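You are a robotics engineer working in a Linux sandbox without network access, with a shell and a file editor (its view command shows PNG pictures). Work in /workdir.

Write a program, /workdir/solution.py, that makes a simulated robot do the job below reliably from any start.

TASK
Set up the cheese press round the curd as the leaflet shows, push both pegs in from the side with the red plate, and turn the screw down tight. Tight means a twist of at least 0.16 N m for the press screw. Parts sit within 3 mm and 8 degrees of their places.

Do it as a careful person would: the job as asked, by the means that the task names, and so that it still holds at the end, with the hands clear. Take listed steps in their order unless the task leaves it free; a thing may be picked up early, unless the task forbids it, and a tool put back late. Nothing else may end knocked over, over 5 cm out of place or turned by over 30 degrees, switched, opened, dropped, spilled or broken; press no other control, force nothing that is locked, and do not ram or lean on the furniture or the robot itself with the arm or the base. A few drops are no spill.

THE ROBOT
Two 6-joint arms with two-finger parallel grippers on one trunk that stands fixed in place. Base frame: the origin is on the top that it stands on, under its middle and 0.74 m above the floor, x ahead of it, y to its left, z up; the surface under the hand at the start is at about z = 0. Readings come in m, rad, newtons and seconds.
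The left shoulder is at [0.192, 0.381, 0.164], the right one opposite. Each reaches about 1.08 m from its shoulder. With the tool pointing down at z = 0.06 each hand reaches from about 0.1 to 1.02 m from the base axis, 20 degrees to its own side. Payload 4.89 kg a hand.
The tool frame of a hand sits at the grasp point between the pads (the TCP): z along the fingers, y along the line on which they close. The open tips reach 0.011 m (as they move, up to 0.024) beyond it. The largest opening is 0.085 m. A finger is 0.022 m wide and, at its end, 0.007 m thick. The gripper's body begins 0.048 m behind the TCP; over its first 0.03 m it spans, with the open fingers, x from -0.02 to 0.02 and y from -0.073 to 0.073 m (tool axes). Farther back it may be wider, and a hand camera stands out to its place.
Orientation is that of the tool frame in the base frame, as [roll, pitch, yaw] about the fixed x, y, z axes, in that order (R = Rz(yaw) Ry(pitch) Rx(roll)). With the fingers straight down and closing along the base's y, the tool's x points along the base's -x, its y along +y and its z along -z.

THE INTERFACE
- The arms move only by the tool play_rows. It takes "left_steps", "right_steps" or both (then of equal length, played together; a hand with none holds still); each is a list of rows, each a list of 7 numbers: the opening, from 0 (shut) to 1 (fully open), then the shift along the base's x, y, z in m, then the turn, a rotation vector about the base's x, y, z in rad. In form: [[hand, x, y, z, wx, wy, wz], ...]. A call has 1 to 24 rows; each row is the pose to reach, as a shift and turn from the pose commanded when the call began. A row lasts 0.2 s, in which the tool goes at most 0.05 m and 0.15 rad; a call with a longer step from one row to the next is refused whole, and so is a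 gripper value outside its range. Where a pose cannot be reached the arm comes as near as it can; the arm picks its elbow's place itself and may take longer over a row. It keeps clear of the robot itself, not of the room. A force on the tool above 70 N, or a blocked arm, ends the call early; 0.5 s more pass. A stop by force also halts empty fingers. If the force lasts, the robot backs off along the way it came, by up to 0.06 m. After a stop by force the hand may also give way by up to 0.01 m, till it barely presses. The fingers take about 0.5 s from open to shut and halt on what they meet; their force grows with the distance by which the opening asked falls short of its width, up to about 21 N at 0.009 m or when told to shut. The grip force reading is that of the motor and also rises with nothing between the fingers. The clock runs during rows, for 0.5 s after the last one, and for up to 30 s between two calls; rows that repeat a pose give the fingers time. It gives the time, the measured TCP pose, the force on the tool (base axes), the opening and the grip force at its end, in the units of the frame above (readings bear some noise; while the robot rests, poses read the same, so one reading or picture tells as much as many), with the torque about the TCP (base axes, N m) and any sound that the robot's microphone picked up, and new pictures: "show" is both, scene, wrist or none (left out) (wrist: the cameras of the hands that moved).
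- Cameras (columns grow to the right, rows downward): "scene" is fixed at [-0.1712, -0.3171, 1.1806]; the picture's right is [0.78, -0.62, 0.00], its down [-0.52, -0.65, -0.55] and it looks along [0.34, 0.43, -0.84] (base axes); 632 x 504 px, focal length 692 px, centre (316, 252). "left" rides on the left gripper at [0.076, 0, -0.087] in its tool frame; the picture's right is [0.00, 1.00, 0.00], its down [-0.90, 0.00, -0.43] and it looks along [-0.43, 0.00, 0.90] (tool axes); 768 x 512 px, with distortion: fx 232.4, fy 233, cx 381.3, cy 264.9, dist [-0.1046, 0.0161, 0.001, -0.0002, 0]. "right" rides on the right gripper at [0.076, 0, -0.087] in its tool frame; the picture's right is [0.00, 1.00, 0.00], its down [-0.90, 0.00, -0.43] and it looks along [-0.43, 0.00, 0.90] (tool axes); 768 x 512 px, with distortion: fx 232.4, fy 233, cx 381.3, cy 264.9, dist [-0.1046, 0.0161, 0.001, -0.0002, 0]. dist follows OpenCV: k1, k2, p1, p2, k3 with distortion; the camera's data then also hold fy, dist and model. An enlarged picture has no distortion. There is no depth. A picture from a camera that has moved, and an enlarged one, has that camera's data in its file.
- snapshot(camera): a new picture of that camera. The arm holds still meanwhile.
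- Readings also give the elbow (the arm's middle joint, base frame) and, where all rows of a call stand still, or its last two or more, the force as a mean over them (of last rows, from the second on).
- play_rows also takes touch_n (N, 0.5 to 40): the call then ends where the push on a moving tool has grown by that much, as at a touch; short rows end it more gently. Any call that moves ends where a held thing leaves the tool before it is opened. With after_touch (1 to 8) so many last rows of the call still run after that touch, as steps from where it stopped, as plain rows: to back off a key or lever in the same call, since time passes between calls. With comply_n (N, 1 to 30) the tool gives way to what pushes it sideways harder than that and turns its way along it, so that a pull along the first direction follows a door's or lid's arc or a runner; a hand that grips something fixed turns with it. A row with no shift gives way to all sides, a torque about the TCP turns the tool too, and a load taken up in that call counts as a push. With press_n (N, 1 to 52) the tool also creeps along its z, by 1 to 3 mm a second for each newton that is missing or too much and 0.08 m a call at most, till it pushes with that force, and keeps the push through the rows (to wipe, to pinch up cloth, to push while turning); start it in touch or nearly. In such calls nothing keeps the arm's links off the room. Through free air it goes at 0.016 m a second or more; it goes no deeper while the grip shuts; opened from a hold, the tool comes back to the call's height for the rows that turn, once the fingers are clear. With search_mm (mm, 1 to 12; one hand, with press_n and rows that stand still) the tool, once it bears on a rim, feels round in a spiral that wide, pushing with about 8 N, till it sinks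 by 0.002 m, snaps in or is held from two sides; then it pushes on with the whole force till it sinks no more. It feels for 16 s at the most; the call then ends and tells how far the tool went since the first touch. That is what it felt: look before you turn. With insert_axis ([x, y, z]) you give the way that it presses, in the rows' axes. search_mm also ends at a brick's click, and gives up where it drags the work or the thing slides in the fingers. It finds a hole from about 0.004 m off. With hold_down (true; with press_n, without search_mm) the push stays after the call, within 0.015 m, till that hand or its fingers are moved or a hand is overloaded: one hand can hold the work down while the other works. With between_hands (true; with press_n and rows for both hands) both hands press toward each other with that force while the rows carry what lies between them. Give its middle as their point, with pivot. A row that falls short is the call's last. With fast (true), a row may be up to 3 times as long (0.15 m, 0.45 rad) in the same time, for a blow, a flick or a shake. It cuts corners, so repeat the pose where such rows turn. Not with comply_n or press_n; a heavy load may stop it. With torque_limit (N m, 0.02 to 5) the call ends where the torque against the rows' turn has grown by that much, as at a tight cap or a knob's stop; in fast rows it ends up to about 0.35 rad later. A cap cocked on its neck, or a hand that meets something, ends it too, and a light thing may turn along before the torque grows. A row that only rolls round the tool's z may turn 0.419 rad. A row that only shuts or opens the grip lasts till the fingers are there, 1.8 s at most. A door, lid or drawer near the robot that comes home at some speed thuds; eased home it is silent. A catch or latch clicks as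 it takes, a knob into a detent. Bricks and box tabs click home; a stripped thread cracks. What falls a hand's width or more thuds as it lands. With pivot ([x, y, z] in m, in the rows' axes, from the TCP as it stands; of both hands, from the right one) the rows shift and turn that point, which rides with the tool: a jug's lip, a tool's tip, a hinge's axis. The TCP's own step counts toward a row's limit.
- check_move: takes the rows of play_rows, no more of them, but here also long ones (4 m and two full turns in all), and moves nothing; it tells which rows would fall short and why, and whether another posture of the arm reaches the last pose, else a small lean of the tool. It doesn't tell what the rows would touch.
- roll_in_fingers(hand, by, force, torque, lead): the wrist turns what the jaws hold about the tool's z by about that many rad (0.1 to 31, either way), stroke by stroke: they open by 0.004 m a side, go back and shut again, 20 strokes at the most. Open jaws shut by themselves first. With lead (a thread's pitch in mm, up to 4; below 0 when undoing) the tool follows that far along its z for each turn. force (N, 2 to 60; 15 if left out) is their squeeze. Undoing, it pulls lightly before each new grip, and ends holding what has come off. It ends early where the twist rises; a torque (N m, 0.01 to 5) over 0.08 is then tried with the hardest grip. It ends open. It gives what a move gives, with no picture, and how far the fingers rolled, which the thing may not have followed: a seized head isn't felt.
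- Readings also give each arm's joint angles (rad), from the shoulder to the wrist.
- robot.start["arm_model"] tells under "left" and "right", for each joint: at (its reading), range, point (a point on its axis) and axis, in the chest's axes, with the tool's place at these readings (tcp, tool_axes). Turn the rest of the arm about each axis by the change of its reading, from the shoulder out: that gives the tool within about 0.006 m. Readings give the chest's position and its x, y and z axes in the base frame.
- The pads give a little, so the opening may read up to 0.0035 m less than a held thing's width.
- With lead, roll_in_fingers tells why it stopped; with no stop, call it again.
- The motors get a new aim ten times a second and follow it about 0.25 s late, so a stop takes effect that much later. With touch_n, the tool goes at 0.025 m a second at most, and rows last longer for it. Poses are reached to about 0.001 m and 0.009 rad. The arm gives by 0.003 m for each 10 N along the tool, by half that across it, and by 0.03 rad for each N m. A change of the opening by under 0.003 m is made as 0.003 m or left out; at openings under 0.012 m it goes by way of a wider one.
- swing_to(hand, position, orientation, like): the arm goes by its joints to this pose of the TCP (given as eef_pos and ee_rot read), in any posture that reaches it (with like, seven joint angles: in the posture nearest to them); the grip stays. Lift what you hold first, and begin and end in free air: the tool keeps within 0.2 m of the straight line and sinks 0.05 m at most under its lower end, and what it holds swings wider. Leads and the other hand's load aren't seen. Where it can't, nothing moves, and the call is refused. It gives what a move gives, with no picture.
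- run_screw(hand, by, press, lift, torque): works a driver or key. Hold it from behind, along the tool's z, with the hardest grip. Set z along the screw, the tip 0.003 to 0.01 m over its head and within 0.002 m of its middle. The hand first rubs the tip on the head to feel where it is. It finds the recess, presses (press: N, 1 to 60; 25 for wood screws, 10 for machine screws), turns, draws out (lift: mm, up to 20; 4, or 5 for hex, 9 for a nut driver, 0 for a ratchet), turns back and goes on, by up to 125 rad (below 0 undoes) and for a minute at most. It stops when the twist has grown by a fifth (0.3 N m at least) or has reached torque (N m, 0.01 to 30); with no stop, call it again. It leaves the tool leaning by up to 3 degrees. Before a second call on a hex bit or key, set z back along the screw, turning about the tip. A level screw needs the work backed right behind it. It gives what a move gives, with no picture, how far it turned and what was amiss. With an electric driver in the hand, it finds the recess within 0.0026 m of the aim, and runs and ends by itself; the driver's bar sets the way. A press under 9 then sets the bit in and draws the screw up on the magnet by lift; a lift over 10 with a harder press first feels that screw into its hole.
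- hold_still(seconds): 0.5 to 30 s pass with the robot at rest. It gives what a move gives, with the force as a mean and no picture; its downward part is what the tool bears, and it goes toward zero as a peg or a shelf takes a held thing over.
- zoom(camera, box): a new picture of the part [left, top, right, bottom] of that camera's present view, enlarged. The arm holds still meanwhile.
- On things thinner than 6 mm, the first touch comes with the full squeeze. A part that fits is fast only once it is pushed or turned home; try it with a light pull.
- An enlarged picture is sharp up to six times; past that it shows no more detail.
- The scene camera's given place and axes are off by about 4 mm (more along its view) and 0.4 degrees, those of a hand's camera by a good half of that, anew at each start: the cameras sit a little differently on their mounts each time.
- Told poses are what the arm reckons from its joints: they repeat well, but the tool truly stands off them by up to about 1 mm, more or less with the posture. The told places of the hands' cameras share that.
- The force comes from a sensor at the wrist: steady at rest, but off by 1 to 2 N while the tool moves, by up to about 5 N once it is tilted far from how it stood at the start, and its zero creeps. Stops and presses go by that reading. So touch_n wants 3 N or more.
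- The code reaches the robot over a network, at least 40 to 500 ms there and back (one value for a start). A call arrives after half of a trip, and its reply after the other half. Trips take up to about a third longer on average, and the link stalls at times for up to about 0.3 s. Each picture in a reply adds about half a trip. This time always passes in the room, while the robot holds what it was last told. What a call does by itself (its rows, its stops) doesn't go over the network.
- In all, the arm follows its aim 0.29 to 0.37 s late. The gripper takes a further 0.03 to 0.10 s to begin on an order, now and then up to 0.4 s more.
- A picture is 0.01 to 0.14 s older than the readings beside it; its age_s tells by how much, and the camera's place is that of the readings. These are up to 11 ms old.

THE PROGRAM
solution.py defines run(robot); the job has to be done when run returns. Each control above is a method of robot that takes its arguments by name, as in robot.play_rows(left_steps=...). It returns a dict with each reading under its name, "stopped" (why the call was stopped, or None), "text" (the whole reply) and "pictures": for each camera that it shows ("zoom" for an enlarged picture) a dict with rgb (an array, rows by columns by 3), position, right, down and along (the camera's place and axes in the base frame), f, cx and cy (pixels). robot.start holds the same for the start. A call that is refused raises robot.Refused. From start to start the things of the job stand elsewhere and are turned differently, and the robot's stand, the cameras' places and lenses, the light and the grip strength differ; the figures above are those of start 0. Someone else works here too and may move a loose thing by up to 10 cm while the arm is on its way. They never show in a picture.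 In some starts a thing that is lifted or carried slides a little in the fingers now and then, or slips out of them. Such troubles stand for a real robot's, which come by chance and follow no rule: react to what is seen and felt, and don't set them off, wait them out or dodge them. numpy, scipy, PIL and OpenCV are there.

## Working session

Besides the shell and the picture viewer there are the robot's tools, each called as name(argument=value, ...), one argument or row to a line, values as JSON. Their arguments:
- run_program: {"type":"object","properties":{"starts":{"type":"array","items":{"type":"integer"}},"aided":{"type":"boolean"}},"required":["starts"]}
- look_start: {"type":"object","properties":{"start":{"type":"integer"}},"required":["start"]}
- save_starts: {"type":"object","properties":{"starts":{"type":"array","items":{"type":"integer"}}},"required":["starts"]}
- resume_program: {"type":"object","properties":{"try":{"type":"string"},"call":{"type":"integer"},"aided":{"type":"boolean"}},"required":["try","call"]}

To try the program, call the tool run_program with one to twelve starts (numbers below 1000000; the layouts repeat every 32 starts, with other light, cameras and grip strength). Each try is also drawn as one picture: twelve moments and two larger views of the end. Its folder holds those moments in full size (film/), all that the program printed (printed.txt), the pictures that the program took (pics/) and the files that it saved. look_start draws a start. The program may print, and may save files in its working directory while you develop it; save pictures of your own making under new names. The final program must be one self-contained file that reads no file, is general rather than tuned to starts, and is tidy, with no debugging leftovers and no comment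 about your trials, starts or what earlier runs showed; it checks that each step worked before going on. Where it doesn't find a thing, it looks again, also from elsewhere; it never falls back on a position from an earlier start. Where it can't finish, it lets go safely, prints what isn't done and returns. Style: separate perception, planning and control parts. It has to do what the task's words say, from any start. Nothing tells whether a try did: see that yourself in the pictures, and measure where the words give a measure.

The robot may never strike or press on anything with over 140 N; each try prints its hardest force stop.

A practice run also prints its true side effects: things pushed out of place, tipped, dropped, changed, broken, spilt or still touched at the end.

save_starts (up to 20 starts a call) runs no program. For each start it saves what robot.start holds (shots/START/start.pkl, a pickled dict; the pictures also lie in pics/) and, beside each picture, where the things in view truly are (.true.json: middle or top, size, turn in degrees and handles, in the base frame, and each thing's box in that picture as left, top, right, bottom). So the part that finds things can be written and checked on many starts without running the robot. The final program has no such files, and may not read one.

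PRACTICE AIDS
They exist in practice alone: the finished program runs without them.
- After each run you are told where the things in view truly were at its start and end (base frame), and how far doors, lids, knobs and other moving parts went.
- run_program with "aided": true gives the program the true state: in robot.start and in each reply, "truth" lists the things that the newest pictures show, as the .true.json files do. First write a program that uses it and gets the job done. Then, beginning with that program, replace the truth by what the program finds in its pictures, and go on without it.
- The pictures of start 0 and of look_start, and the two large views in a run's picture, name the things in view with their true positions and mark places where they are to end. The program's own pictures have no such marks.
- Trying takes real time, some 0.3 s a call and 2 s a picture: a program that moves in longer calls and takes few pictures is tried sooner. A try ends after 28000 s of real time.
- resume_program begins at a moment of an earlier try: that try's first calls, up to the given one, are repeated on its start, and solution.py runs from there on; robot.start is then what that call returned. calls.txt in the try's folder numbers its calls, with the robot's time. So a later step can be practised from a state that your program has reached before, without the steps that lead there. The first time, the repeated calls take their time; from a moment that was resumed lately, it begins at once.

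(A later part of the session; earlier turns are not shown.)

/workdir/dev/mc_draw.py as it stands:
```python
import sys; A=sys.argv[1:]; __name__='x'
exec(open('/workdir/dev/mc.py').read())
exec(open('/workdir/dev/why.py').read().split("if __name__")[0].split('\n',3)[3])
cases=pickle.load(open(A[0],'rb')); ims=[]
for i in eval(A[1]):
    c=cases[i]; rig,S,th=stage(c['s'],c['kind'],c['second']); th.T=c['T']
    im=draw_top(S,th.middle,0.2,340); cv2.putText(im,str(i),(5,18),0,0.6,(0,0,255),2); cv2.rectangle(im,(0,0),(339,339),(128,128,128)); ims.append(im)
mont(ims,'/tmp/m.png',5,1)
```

```bash
cd /workdir; cat src/70_looking.py src/60_arm.py
```

```text
# ======================================================================================
# Control: moving the cameras to look
# ======================================================================================

# Postures from which an arm's camera covers its half of the table: pan, the wrist's reach, and the hand's pitch.
SURVEY = ((0.85, 0.27, 0.0), (0.5, 0.38, 0.1), (0.15, 0.44, 0.15), (0.15, 0.2, 0.0), (-0.45, 0.4, 0.15),
          (-0.75, 0.17, 0.0), (-1.35, 0.24, 0.0))
SECOND_SURVEY = ((0.7, 0.4, 0.3), (0.55, 0.15, -0.3), (0.3, 0.3, -0.4), (-0.15, 0.42, -0.1), (-0.3, 0.25, -0.4),
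                 (-0.9, 0.35, -0.2), (-1.25, 0.17, -0.4))


def facing(direction, yaw):
    """The tool's orientation in which its camera sees along a direction, clear of the fingers."""
    return frame((0, 0, 0), direction, [np.cos(yaw), np.sin(yaw), 0]) @ turn(X, -0.33) @ inverse(CAMERA_MOUNT)


def travel_to_any(arm, tools):
    """Goes to the first of the poses that the arm can take with room to spare; tells whether there was one."""
    tools = np.array(tools)
    q = arm.kinematics.solve(tools)
    out_from_column = np.linalg.norm((arm.kinematics.chain(q)["knuckle"] - arm.kinematics.base)[:, :2], axis=1)
    easy = (arm.mover(arm.gap, arm.load).room(q) > 0.012) & (np.abs(q[:, 0]) < 1.7) & (out_from_column > 0.22)
    return any(arm.travel(T) for T in tools[easy][:3])


def go_to_viewpoint(arm, target, far, tilt, azimuth, yaw=0.0):
    """Goes to see a target from about this side; the angles count from the direction in which the arm reaches."""
    heading = np.arctan2(*(target - arm.kinematics.base)[1::-1])
    ahead, wanted = apply(turn(Z, heading), X), apply(turn(Z, heading + azimuth) @ turn(Y, tilt), Z)
    sides = [unit(wanted + lean * ahead) for lean in (0, -0.4, 0.4, -0.8)]
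    return travel_to_any(arm, [shift(target + (far + more) * side) @ facing(-side, heading - np.pi / 2 + yaw + twist)
                               for side, more, twist in itertools.product(sides, (0, 0.07), (0, -0.6, 0.6, -1.3, 1.3))])


def look_at_shoulder(arm, pan):
    """Views of the table round the arm's column, where its shoulder will swing, taken with the first joint at `pan`."""
    kinematics, views = arm.kinematics, []
    for far in (0.42, 0.22):
        chain = {name: v[0] for name, v in kinematics.chain(kinematics.from_polar(np.array([[pan, far, 0.45, 0, 0, 0]]))).items()}
        sight = kinematics.base * [1, 1, 0] + 0.2 * chain["side"] + 0.08 * chain["link"] - chain["knuckle"]
        turns = [facing(sight, np.arctan2(chain["link"][1], chain["link"][0]) + yaw) for yaw in (-1.57, -0.8, -2.4)]
        if travel_to_any(arm, [pose(R[:3, :3], chain["knuckle"] + kinematics.hand * R[:3, 2]) for R in turns]):
            views.append(arm.look())
    return views


def survey_with(arm, postures):
    kinematics, views = arm.kinematics, []
    for pan, far, pitch in postures:
        if any(arm.travel(kinematics.forward(kinematics.from_polar(np.array([[pan, far + more, 0.42, 0, 0, pan]]))[0])
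                          @ turn(Y, pitch - 1.5 * more)) for more in (0, 0.08, 0.16)):
            views.append(arm.look())
    return views


def survey(rig, postures):
    """Views of the whole table."""
    views = []
    for arm in sorted(rig.arms, key=lambda arm: -arm.joints[0]):
        arm.other.park()
        views += survey_with(arm, postures[::1 if arm.joints[0] > -0.3 else -1])
    return views


def first_survey(rig):
    """Views of the whole table, taken so that no shoulder swings before standing posts have been looked for."""
    scene, views = rig.scene, [arm.look() for arm in rig.arms]
    pans = {arm: arm.joints[0] for arm in rig.arms}
    early = views + [view for arm in rig.arms for view in look_at_shoulder(arm, pans[arm])]
    scene.find(scene.of_kind("post"), early, 0.45)
    for arm in sorted(rig.arms, key=lambda arm: -pans[arm]):
        arm.other.park()
        for pan in np.arange(pans[arm] + 0.7, 0.6, 0.7):
            early += look_at_shoulder(arm, pan)
            scene.find(scene.of_kind("post"), early, 0.45)
        views += survey_with(arm, SURVEY)
    return views


def look_round(rig, spot, radius=0.2):
    """Views of a spot and what lies round it, from several sides."""
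    spot, views = np.array([*spot[:2], min(spot[2], 0.1)]), []
    points = spot + radius * np.array([X, -X, Y, -Y])
    for arm in sorted(rig.arms, key=lambda arm: abs(np.linalg.norm(spot - arm.kinematics.base) - 0.45) - arm.camera.calibrated):
        if len(views) < 3:
            arm.other.park()
            for tilt, azimuth in ((0.5, 1.6), (0.0, 0.0), (0.5, -1.6), (0.45, np.pi)):
                if go_to_viewpoint(arm, spot, 0.38, tilt, azimuth):
                    views.append(arm.look(points))
    return views


def find_in_press(scene, views):
    """Looks for the part that was to go in next at its place, if it is missing."""
    kind = next_kind(scene)
    for place in open_places(scene, kind) if kind else ():
        for part in [part for part in scene.missing() if part.kind == kind][:1]:
            scene.find_at(part, landings(scene, kind, place), views)


def look_again(rig, spot):
    """Brings the scene up to date round a spot, and over the whole table if a part is then missing."""
    scene = rig.scene
    views = look_round(rig, spot)
    find_in_press(scene, views)
    scene.review(views, np.maximum(spot - [0.3, 0.3, 1], scene.LOW), np.minimum(spot + [0.3, 0.3, 1], scene.HIGH))
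    if scene.missing():
        search_table(rig, views)


def search_table(rig, views):
    """Looks over the whole table, twice if need be, for what is missing; `views` are still valid ones."""
    for postures in (SURVEY, SECOND_SURVEY):
        views = views + survey(rig, postures)
        rig.scene.review(views)
        find_in_press(rig.scene, views)
        if not rig.scene.missing():
            break
    rig.scene.map_rest(views)


def calibrate(arm):
    """Finds how the arm's camera truly sits, from views of its finger pads and of the base; gives those of the base."""
    scene = arm.rig.scene
    if not arm.can_face(scene.base.middle):
        return []
    arm.other.park()
    arm.grip(FULL_GAP)
    for _ in range(2):
        views = []
        for far, tilt, azimuth, yaw in ((0.27, 0.05, 0, 1.5), (0.3, 0.55, -1.6, 0), (0.3, 0.55, 1.6, 0), (0.27, 0.05, 0, -1.5)):
            if go_to_viewpoint(arm, scene.base.middle, far, tilt, azimuth, yaw):
                views.append(arm.look(scene.base.corners, 0.012))
        pads = arm.look(corners_of(OPEN_PADS, arm.tool), 0.003)
        pads.screens = []
        if len(views) < 2 or scene.calibrate(arm.camera, arm.name, views + [pads]):
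            return views
        look_again(arm.rig, scene.base.middle)
    return []


def find_red_plate(rig):
    """Looks at the base's long sides till it is plain which of them bears the red plate."""
    scene, views = rig.scene, []
    for tilt, arm in itertools.product((0.8, 0.45), sorted(rig.arms, key=lambda arm: -arm.joints[0])):
        arm.other.park()
        reach = scene.base.middle - arm.kinematics.base
        for side in (-1, 1):
            outward = side * scene.base.T[:3, 1]
            azimuth = np.arctan2(np.cross(reach, outward)[2], reach @ outward)
            if go_to_viewpoint(arm, scene.base.middle, 0.3, tilt, azimuth):
                views.append(arm.look(scene.base.corners, 0.012))
        if views and scene.refit(scene.base, views, 0.003) < SURE:
            raise Trouble("the base is not where it was seen", scene.base.middle)
        if scene.face_base(views):
            return
    raise Trouble("the red plate was not seen on the base", scene.base.middle)


def explore(rig):
    """Finds the kit and all else on the table, and calibrates the cameras."""
    scene, views = rig.scene, first_survey(rig)
    scene.take_stock(views)
    if scene.missing():
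        views += survey(rig, SECOND_SURVEY)
        scene.take_stock(views)
    if scene.base.T is None:
        raise Unfinished("the base was not found")
    scene.face_base(views)
    if not scene.face_base([view for arm in sorted(rig.arms, key=lambda arm: -arm.joints[0]) for view in calibrate(arm)]):
        find_red_plate(rig)
    for thing in scene.known([scene.base]):
        scene.refit(thing, nearest_views(views, thing.kind, thing.T, scene.scenery([thing])), 0.004)
# ======================================================================================
# Control: the arms
# ======================================================================================


class Trouble(Exception):
    """A step did not go as planned; `where` is the spot that wants a new look."""

    def __init__(self, what, where=None):
        super().__init__(what)
        self.where = where


class OutOfReach(Trouble):
    """The robot would not take an arm where it was asked to go."""


class Slipped(Trouble):
    """A part has left the hand."""


class Unfinished(Exception):
    """The job can't be brought to its end."""


class Arm:
    """One arm with its gripper and camera. `aim` is the pose that its last command leads to."""

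    # Angles of the first joint that take the arm out of the other one's way, the best first.
    PARKING = (-1.0, -1.3, -0.7, -0.4, -0.1, 0.2, 0.6)
    PARKING_FAR_OUT = (-2.15, -1.9, -1.6, -1.3, 0.3, 0.6)

    def __init__(self, rig, name):
        self.rig, self.name = rig, name
        self.kinematics = Kinematics(rig.state["arm_model"][name], rig.state["chest position"])
        self.camera = Camera(rig.state["pictures"][name])
        self.aim, self.opening = self.tool, FULL_GAP
        self.load, self.first_hold, self.first_gap = None, None, None
        self.planned_parking, self.missed = None, []

    def reading(self, what):
        return np.array(self.rig.state[f"{self.name}_{what}"], float)

    @property
    def tool(self):
        return pose(Rotation.from_euler("xyz", self.reading("ee_rot")).as_matrix(), self.reading("eef_pos"))

    @property
    def joints(self):
        limits = self.kinematics.limits
        return np.clip(self.reading("joint angles")[Kinematics.JOINTS], limits[:, 0] + 1e-3, limits[:, 1] - 1e-3)

    @property
    def gap(self):
        return float(self.reading("finger_gap"))

    @property
    def empty(self):
        """Whether the fingers have shut on nothing or, left ajar for a soft thing, press on nothing."""
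        return self.gap < 2 * MM or self.reading("grasp_force") < 0.45

    @property
    def load_astray(self):
        """Whether the fingers have shut further on their load, which must then have slid a long way in them."""
        return self.first_gap - self.gap > (8 if self.load.thing.kind == "screw" else 3) * MM

    @property
    def other(self):
        return next(arm for arm in self.rig.arms if arm is not self)

    def capsules(self, q=None):
        """The links and the hand's bulk as capsules."""
        q = self.joints if q is None else q
        T = self.kinematics.forward(q)
        hand = [((0, 0, -0.15), (0, 0, -0.1), 0.043), ((0, -0.045, -0.07), (0, 0.045, -0.07), 0.03),
                ((0, -0.04, -0.01), (0, 0.04, -0.01), 0.03), ((-0.04, 0, -0.1), (0.085, 0, -0.1), 0.028)]
        rods = arm_capsules(self.kinematics, q) + [(apply(T, a), apply(T, b), r) for a, b, r in hand]
        return [Capsule(*rod, OTHER_BERTH) for rod in rods]

    def mover(self, gap, load, ignore=()):
        """This arm in the scene, with the other one where it stands or is about to be parked."""
        return Mover(self.rig.scene, self.kinematics, gap, load, ignore, self.other.capsules(self.other.planned_parking))

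    def play(self, poses, **options):
        """One call through these poses; gives why it stopped, or None."""
        rows = [[min(max(self.opening / FULL_GAP, 0.0), 1.0), *(T[:3, 3] - self.aim[:3, 3]), *rotvec_between(self.aim, T)]
                for T in poses]
        settles = len(poses) > 1 and poses[-1] is poses[-2] and distance(self.aim, poses[-1]) > 1.5 * MM
        stopped = self.rig.call("play_rows", **{f"{self.name}_steps": np.array(rows).tolist()}, **options)["stopped"]
        if not stopped and not close_to(self.tool, poses[-1], 0.012, 0.1):
            stopped = "fell short"
        self.aim = self.tool if stopped else blend(poses[-1], self.tool, 0.6 * settles)
        return stopped

    def follow(self, legs, speed=1.0, **options):
        """Goes along legs of closely spaced poses, pausing at their ends; tells whether a touch ended it."""
        rows, last = [], self.aim
        for leg in legs:
            poses = [T for A, B in zip([last] + list(leg), leg) for T in line(A, B, 0.005 * speed, 0.02 * speed)]
            for T, after in zip(poses, poses[1:]):
                if (distance(last, after) > 0.044 * speed
                        or np.linalg.norm(rotvec_between(last, after)) > 0.135 * min(2 * speed, 1)):
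                    rows.append(T)
                    last = T
            last = poses[-1]
            rows += [last, last]
        while rows:
            count = next(n for n in range(min(len(rows), 24), 0, -1)
                         if all(np.linalg.norm(rotvec_between(self.aim, T)) < 2.8 for T in rows[:n]))
            way, rows = [self.aim] + rows[:count], rows[count:]
            stopped = self.play(way[1:], **options)
            unsteady = stopped and "left the tool" in stopped
            if unsteady:
                self.grip(self.opening)
            if self.load and self.empty:
                raise self.lost()
            if stopped and "as much as was asked" in stopped:
                return True
            if unsteady:
                raise Trouble(f"the {self.name} hand's grip was unsteady")
            if stopped:
                where = self.tool[:3, 3]
                self.retrace(way)
                if stopped == "fell short":
                    raise OutOfReach(f"the {self.name} arm could not go all the way")
                raise Trouble(f"the {self.name} arm was stopped: {stopped}", where)
        return False

    def retrace(self, way):
        """Goes a few centimetres back along a way on which the arm was stopped."""
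        way = way[:1] + [T for A, B in zip(way, way[1:]) for T in line(A, B, 0.01, 0.05)]
        reached = int(np.argmin([distance(T, self.aim) + 0.1 * np.linalg.norm(rotvec_between(T, self.aim)) for T in way]))
        back = way[max(reached - 5, 0):reached + 1][::-1]
        self.play((line(self.aim, back[0], 0.02, 0.1) + back[1:])[:24])

    def go(self, T, speed=1.0, **options):
        return self.follow([[T]], speed, **options)

    def lost(self):
        """Notes that the load has left the hand."""
        thing, where = self.load.thing, apply(self.tool @ self.load.T, self.load.thing.body.middle)
        thing.held, self.load = False, None
        return Slipped(f"the {thing.kind} slipped out of the {self.name} hand", where)

    def grip(self, opening):
        """Sets the opening and waits for the fingers; a soft thing that gives way may end a call early."""
        self.opening = opening
        for _ in range(3):
            if not self.play([self.aim] * 3):
                break

    def route_to(self, T):
        q, mover = self.kinematics.solve(T), self.mover(self.gap, self.load)
        return mover.route(self.joints, q) if mover.room(q)[0] > -2 * MM else None

    def travel(self, T, speed=1.0):
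        """Goes to a pose by a free route; tells whether it got there."""
        legs = self.route_to(T)
        if legs is not None:
            legs = [list(self.kinematics.chain(leg)["tool"][1:]) for leg in legs] or [[T]]
            legs[-1][-1] = T
            with suppress(OutOfReach):
                if self.load and not self.load_astray and len(legs) > 1:
                    self.follow(legs[:-1], speed)
                    legs = legs[-1:]
                    if self.load_astray:
                        raise Trouble(f"the {self.load.thing.kind} has shifted in the hand")
                self.follow(legs, speed)
                return True
        return False

    def move_to(self, T, speed=1.0):
        if not self.travel(T, speed):
            raise OutOfReach(f"the {self.name} arm found no free route")

    @contextmanager
    def heading_for(self, T):
        """If within this the arm does not get where it should, the pose is noted as one to avoid."""
        try:
            yield
        except OutOfReach:
            self.missed.append(T)
            raise

    def withdraw(self):
        """Backs the hand out of a tight spot, the way that gains most room without touching anything."""
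        ways = [Z, -self.aim[:3, 2]] + ([(self.aim @ self.load.T)[:3, 2]] if self.load and self.load.thing.kind == "peg" else [])
        lines = slide(np.array([self.aim] * len(ways)), np.array(ways), np.linspace(0, STANDOFF, 11))
        rooms = self.mover(self.gap, self.load).room(self.kinematics.solve(lines.reshape(-1, 4, 4))).reshape(len(ways), -1)
        merit = np.where(np.cumprod(rooms > min(rooms[0, 0], 0) - 2.5 * MM, 1), np.minimum(rooms, 0.02), -1.0)
        merit += 0.05 * np.minimum(rooms.min(1, keepdims=True), 0)
        way, step = np.unravel_index(np.argmax(merit), merit.shape)
        if step:
            with suppress(OutOfReach):
                self.go(lines[way, step], 0.12, touch_n=10)

    def raised_at(self, pans):
        """A raised posture at the first of these pans that the arm can swing to, or None: a post may bar its shoulder."""
        mover = Mover(self.rig.scene, self.kinematics, self.gap, self.load)
        for pan, (far, high) in itertools.product(pans, ((0.33, 0.42), (0.2, 0.45))):
            q = self.kinematics.from_polar(np.array([[pan, far, high, 0, 0, 0]]))[0]
            if mover.room(q)[0] > SCANT and mover.route(self.joints, q, (SCANT,), thorough=False) is not None:
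                return q
        return None

    def can_face(self, spot):
        x, y, _ = (spot - self.kinematics.base) * self.kinematics.mirror
        return self.raised_at([np.arctan2(y, x) - 0.2]) is not None

    def parking(self, pans=PARKING):
        """The best posture out of the way that this arm can get to."""
        q = self.raised_at(pans)
        return self.joints if q is None else q

    def park(self, q=None):
        """Makes way for the other arm; tells whether it could."""
        q = self.parking() if q is None else q
        return np.abs(q - self.joints).max() < 0.03 or self.travel(self.kinematics.forward(q))

    def view(self, picture):
        screens = [(capsule, np.eye(4)) for capsule in self.rig.scene.stand]
        for arm in self.rig.arms:
            capsules = arm.capsules()
            screens += [(capsule, np.eye(4)) for capsule in (capsules[:4] if arm is self else capsules[:8] + capsules[10:])]
            screens.append((gripper_body(round(arm.gap / MM)), arm.tool))
        return View(picture, self.camera, self.tool @ CAMERA_MOUNT, {arm.name: arm.tool for arm in self.rig.arms}, screens)

    def look(self, points=None, margin=0.008):
        """A view from the hand's camera: enlarged round the points, or else of all that lies clear of the fingers."""
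        if points is not None:
            points = np.vstack([points + s * margin * axis for axis in np.eye(3) for s in (-1, 1)])
            points = apply(inverse(self.tool @ CAMERA_MOUNT), points)
        picture = self.rig.robot.zoom(camera=self.name, box=self.camera.box_round(points))["pictures"]["zoom"]
        if points is None:
            self.camera.learn_table(picture["rgb"])
        return self.view(picture)


class Rig:
    """The robot: its latest readings, both arms and the scene before it."""

    def __init__(self, robot):
        self.robot, self.state = robot, dict(robot.start)
        self.arms = [Arm(self, name) for name in ("left", "right")]
        self.scene = Scene([arm.kinematics.base for arm in self.arms])

    @property
    def ready_arms(self):
        """The arms whose cameras are calibrated, if there are any."""
        return [arm for arm in self.arms if arm.camera.calibrated] or self.arms

    def call(self, control, **arguments):
        try:
            reply = getattr(self.robot, control)(**arguments)
        except self.robot.Refused as refusal:
            raise Trouble(f"a move was refused: {refusal}") from refusal
        self.state.update(reply)
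        return reply

    @contextmanager
    def arms_parked(self, pans):
        """Within this, each arm is planned as if the other one had made way."""
        for arm, q in [(arm, arm.parking(pans)) for arm in self.arms]:
            arm.planned_parking = q
        try:
            yield
        finally:
            for arm in self.arms:
                arm.planned_parking = None
```

```bash
cd /workdir; python dev/mc_draw.py /tmp/mc/a.pkl "[3,7,16,27,30,32,33,34,40,49,51,55]" && cp /tmp/m.png /tmp/m_pegs.png; python dev/mc_draw.py /tmp/mc/b.pkl "[22,26,33,37,49,55,57,64,71,74,79]"
```

```text
(no output)
```

View /tmp/m_pegs.png

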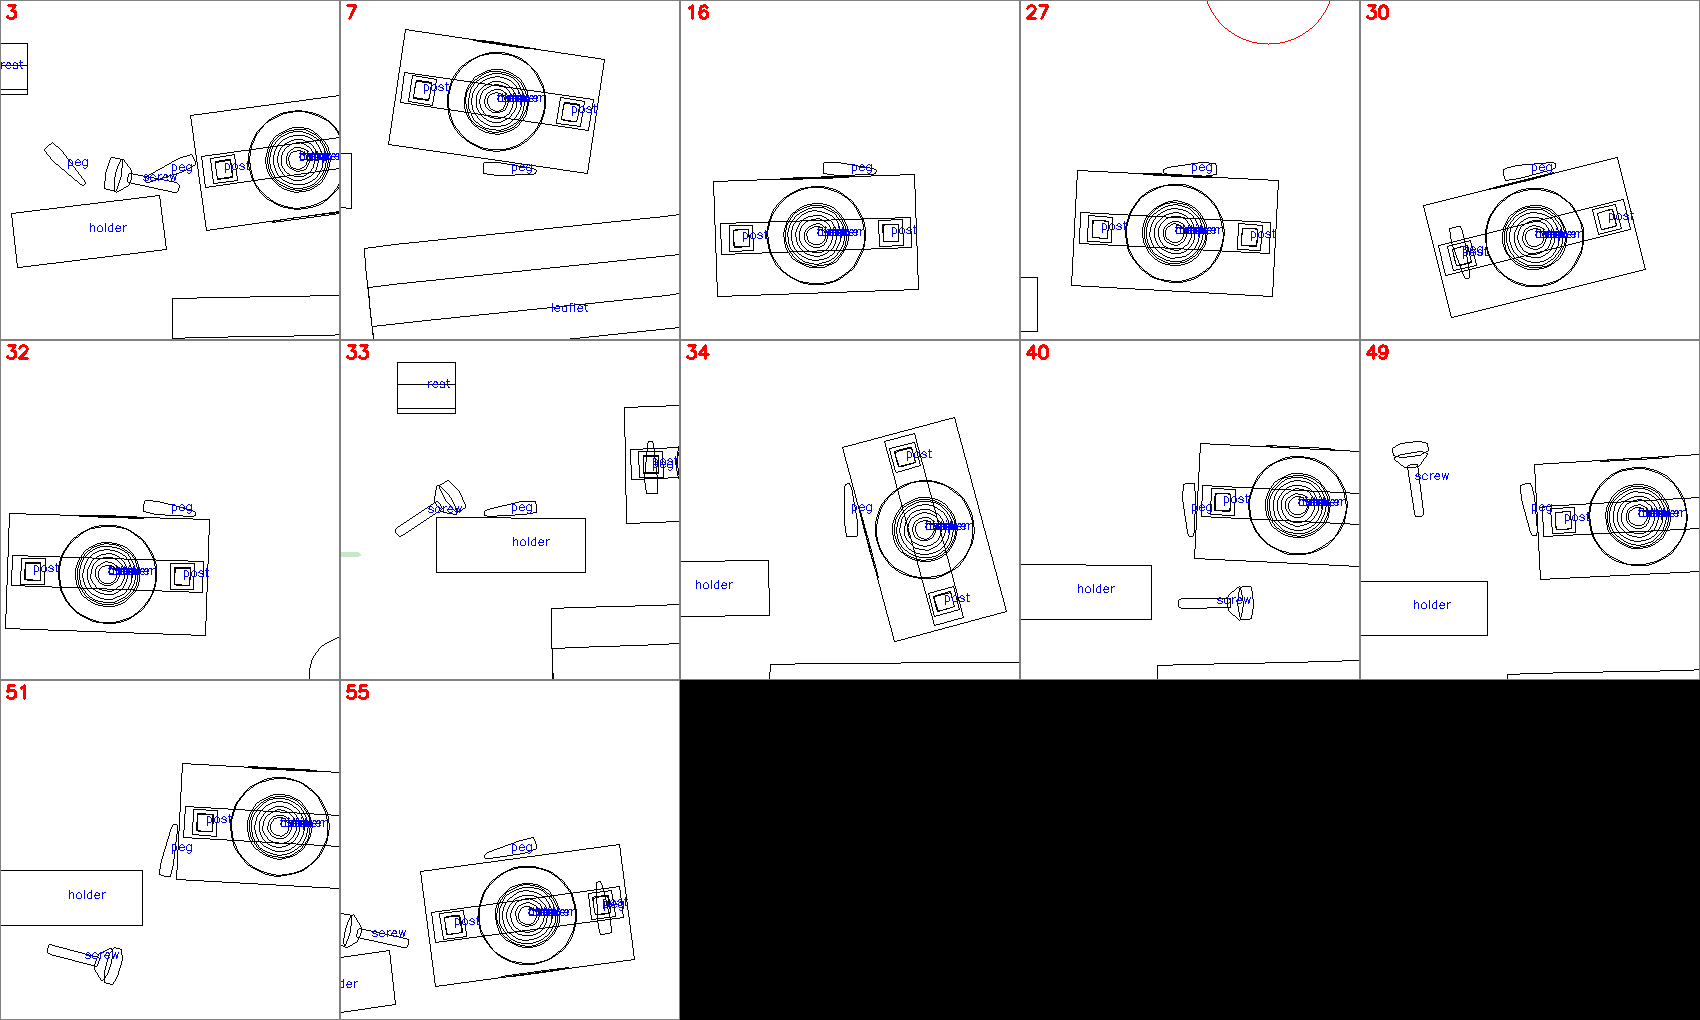

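View /tmp/m.png

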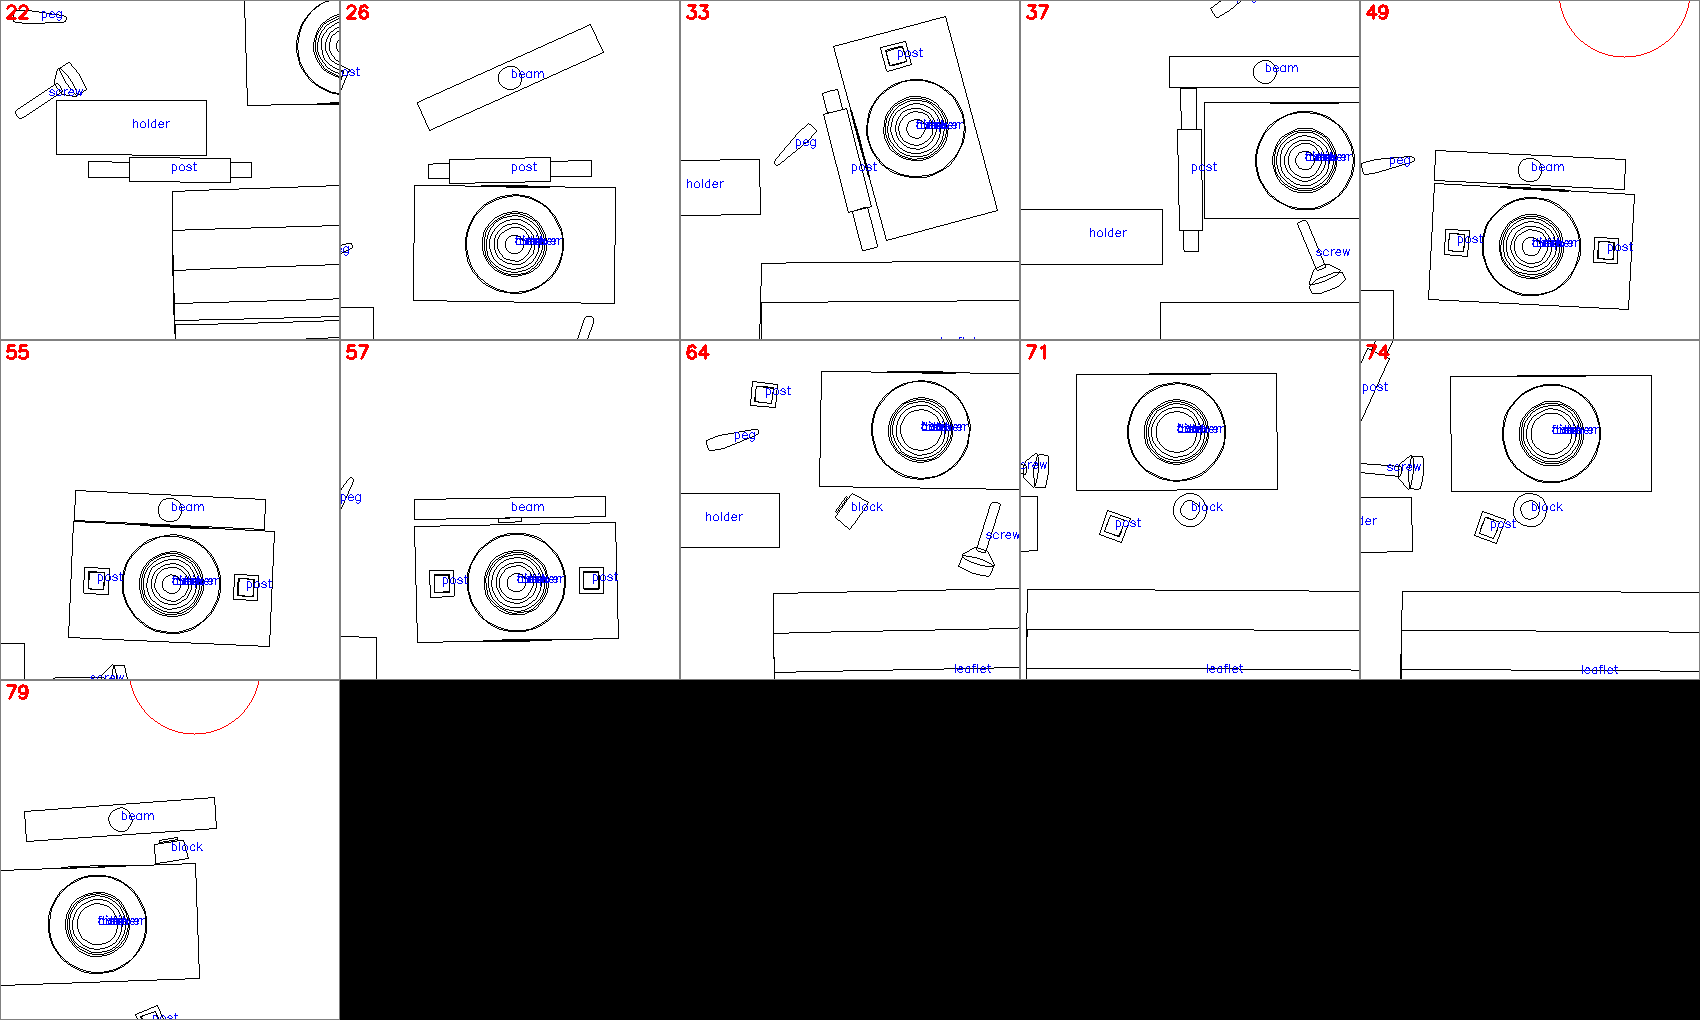

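```bash
cd /workdir; cat src/10_geometry.py | sed -n 1,90p; grep -n "class Block" -A45 src/20_solids.py | head -80; cat dev/offline.py; wc -l /tmp/mc/b[01].txt; sort -n /tmp/mc/b[01].txt | grep FAIL | tail -n +12
```

```text
# ======================================================================================
# Geometry: poses are 4 x 4 matrices, lengths are metres
# ======================================================================================

MM = 0.001
X, Y, Z = np.eye(3)
inverse = np.linalg.inv


def unit(v):
    v = np.asarray(v, float)
    return v / np.maximum(np.linalg.norm(v, axis=-1, keepdims=True), 1e-12)


def pose(rotation=None, position=(0.0, 0.0, 0.0)):
    T = np.eye(4)
    if rotation is not None:
        T[:3, :3] = rotation
    T[:3, 3] = position
    return T


def shift(*v):
    return pose(position=v[0] if len(v) == 1 else v)


def turn(axis, angle=1.0):
    return pose(cv2.Rodrigues(np.asarray(axis, float) * angle)[0])


def turn_about(point, rotvec):
    return shift(point) @ turn(rotvec) @ shift(-np.asarray(point))


def frame(origin, z, x):
    """The pose with this origin and z axis whose x axis lies as near to x as it can."""
    z = unit(z)
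    y = np.cross(z, x)
    y = unit(y if np.linalg.norm(y) > 1e-6 else np.cross(z, np.roll(z, 1) + 0.1 * X))
    return pose(np.column_stack([np.cross(y, z), y, z]), origin)


def beyond(*heights):
    """The distance from a corner region, given the heights over its faces; negative inside it."""
    return np.linalg.norm(np.maximum(heights, 0), axis=0) + np.minimum(np.max(heights, 0), 0)


def apply(T, points):
    return np.asarray(points) @ T[:3, :3].T + T[:3, 3]


def rotvec_between(A, B):
    """The turn, in base axes, that takes the orientation of A to that of B."""
    return Rotation.from_matrix(B[:3, :3] @ A[:3, :3].T).as_rotvec()


def angle_between(a, b):
    return float(np.arctan2(np.linalg.norm(np.cross(a, b)), np.dot(a, b)))


def swing(a, b):
    """The shortest turn that takes direction a to direction b, as a rotation vector."""
    return unit(np.cross(a, b)) * angle_between(a, b)


def distance(A, B):
    return float(np.linalg.norm(A[:3, 3] - B[:3, 3]))


def close_to(A, B, length, angle):
    return distance(A, B) < length and np.linalg.norm(rotvec_between(A, B)) < angle


def blend(A, B, t):
    T = turn(rotvec_between(A, B), t) @ A
    T[:3, 3] = A[:3, 3] + t * (B[:3, 3] - A[:3, 3])
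    return T


def line(A, B, step=0.01, angle_step=0.05):
    """Poses along the straight way from A (left out) to B."""
    n = max(1, int(np.ceil(max(distance(A, B) / step, np.linalg.norm(rotvec_between(A, B)) / angle_step))))
    return [blend(A, B, k / n) for k in range(1, n + 1)]


def wrap(angle):
    return (angle + np.pi) % (2 * np.pi) - np.pi
57:class Block(Solid):
58-    """A box with rounded edges, or with a bevel (inset, height) round its top."""
59-
60-    def __init__(self, low, high, colour="black", radius=0.0, bevel=None, place=None):
61-        super().__init__(colour, place, low, high)
62-        self.middle, self.half = (self.low + self.high) / 2, (self.high - self.low) / 2
63-        self.radius, self.bevel = radius, bevel
64-
65-    def local_depth(self, points):
66-        q = np.abs(points - self.middle) - self.half + self.radius
67-        outside = np.maximum(q, 0)
68-        d = (np.sqrt(np.einsum("...i,...i", outside, outside)) - self.radius
69-             + np.minimum(np.maximum(np.maximum(q[..., 0], q[..., 1]), q[..., 2]), 0))
70-        if self.bevel:
71-            nz, nr = unit(self.bevel)
72-            side = np.maximum(q[..., 0], q[..., 1]) - self.radius
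73-            d = np.maximum(d, nr * side + nz * (points[..., 2] - self.high[2] + self.bevel[1]))
74-        return d
75-
76-    def ridges(self, spacing):
77-        found = []
78-        axes = np.eye(3)
79-        for i, s, t in itertools.product(range(3), (-1, 1), (-1, 1)):
80-            j, k = (i + 1) % 3, (i + 2) % 3
81-            n1, n2 = s * axes[j], t * axes[k]
82-            centre = self.middle + (n1 + n2) * (self.half - self.radius)
83-            reach = axes[i] * (self.half - self.radius)
84-            if self.bevel and (n1 + n2)[2] > 0:
85-                side = n1 + n2 - Z
86-                slope = unit(side * self.bevel[1] + Z * self.bevel[0])
87-                foot, brim = centre - Z * self.bevel[1], centre - side * self.bevel[0]
88-                short = reach - axes[i] * self.bevel[0]
89-                found += [straight_ridge(foot - reach, foot + reach, side, slope, 0, spacing),
90-                          straight_ridge(brim - short, brim + short, slope, Z, 0, spacing)]
91-            else:
92-                found.append(straight_ridge(centre - reach, centre + reach, n1, n2, self.radius, spacing))
93-        return self.placed(join(found))
94-
95-    def skin(self, spacing):
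96-        points, normals = [], []
97-        for i, s in itertools.product(range(3), (-1, 1)):
98-            ticks = [self.low[a] + 2 * self.half[a] * spread(2 * self.half[a], spacing) for a in range(3)]
99-            ticks[i] = [self.middle[i] + s * self.half[i]]
100-            points.append(np.array(list(itertools.product(*ticks))))
101-            normals.append(np.tile(s * np.eye(3)[i], (len(points[-1]), 1)))
102-        return apply(self.place, np.vstack(points)), np.vstack(normals) @ self.place[:3, :3].T
import sys,pickle,collections,time,types,os; sys.path.insert(0,'/workdir/dev')
from load import load; load(globals())
exec(open('/workdir/dev/devkit.py').read())
from mont import mont
from truth import truth as truth_of
class FakeRobot:
    class Refused(Exception): pass
    def __init__(self,s): self.start=pickle.load(open(f'/workdir/shots/{s}/start.pkl','rb'))
    def zoom(self,camera,box): return dict(pictures=dict(zoom=dict(rgb=self.start['pictures'][camera]['rgb'],f=194.6,cx=381.15,cy=265.4)))
def rig_of(s):
    rig=Rig(FakeRobot(s)); S=rig.scene
    if os.path.exists(f'/workdir/viz/found{s}.pkl'):
        for kind,T,sc in pickle.load(open(f'/workdir/viz/found{s}.pkl','rb'))[0]:
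            next(t for t in S.parts+S.bystanders if t.kind==kind and t.T is None).T=T
    fill_from_truth(S,truth_of(s)); return rig
  47 /tmp/mc/b0.txt
  46 /tmp/mc/b1.txt
  93 total
```

```bash
cd /workdir; tail -n 6 /tmp/mc/b0.txt /tmp/mc/b1.txt; ps aux | grep mc.py | head; cat dev/load.py
```

```text
==> /tmp/mc/b0.txt <==
82 ok   7 follower 0 [ 0.35 -0.13] gap2 follower:l1.3/g0.0 3s
84 ok   13 follower 0 [0.2  0.09] gap1 follower:l1.1/g0.0 3s
86 ok   18 follower 2 [ 0.34 -0.14] gap1 follower:l18.0/g2.5 follower:l4.9/g2.5 follower:l1.0/g0.0 71s
88 ok   16 follower 2 [ 0.44 -0.01] gap1 post:l15.5/g0.0 follower:l18.2/g2.5 follower:l4.9/g2.5 follower:r1.0/g0.0 42s
90 ok   12 follower 2 [0.29 0.01] gap3 follower:l18.3/g2.5 follower:l5.0/g2.5 follower:r1.0/g0.0 46s
92 ok   16 follower 2 [ 0.24 -0.1 ] gap4 follower:l18.3/g2.5 follower:l5.0/g2.5 follower:l1.0/g0.0 68s

==> /tmp/mc/b1.txt <==
85 ok   9 follower 0 [0.47 0.03] gap4 follower:r1.1/g0.0 2s
87 ok   6 follower 0 [ 0.2  -0.26] gap39 follower:r1.4/g0.3 2s
89 ok   6 follower 2 [0.36 0.16] gap1 follower:l18.3/g2.5 follower:l5.4/g2.5 follower:l1.0/g0.0 62s
91 ok   16 follower 2 [ 0.16 -0.13] gap31 follower:l18.2/g2.5 follower:l5.0/g2.5 follower:l1.0/g0.0 86s
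93 ok   2 follower 2 [0.45 0.05] gap2 follower:l18.3/g2.5 follower:l5.1/g2.5 follower:l1.0/g0.0 35s
95 ok   1 follower 0 [ 0.25 -0.06] gap1 follower:r1.4/g0.0 3s
agent     4490  0.0  0.0   4320  2692 ?        S    01:54   0:00 grep mc.py
import glob,sys,os
def load(ns, upto=99, root='/workdir/src'):
    for f in sorted(glob.glob(root+'/*.py')):
        if int(os.path.basename(f)[:2])<=upto:
            exec(compile(open(f).read(),f,'exec'),ns)
```

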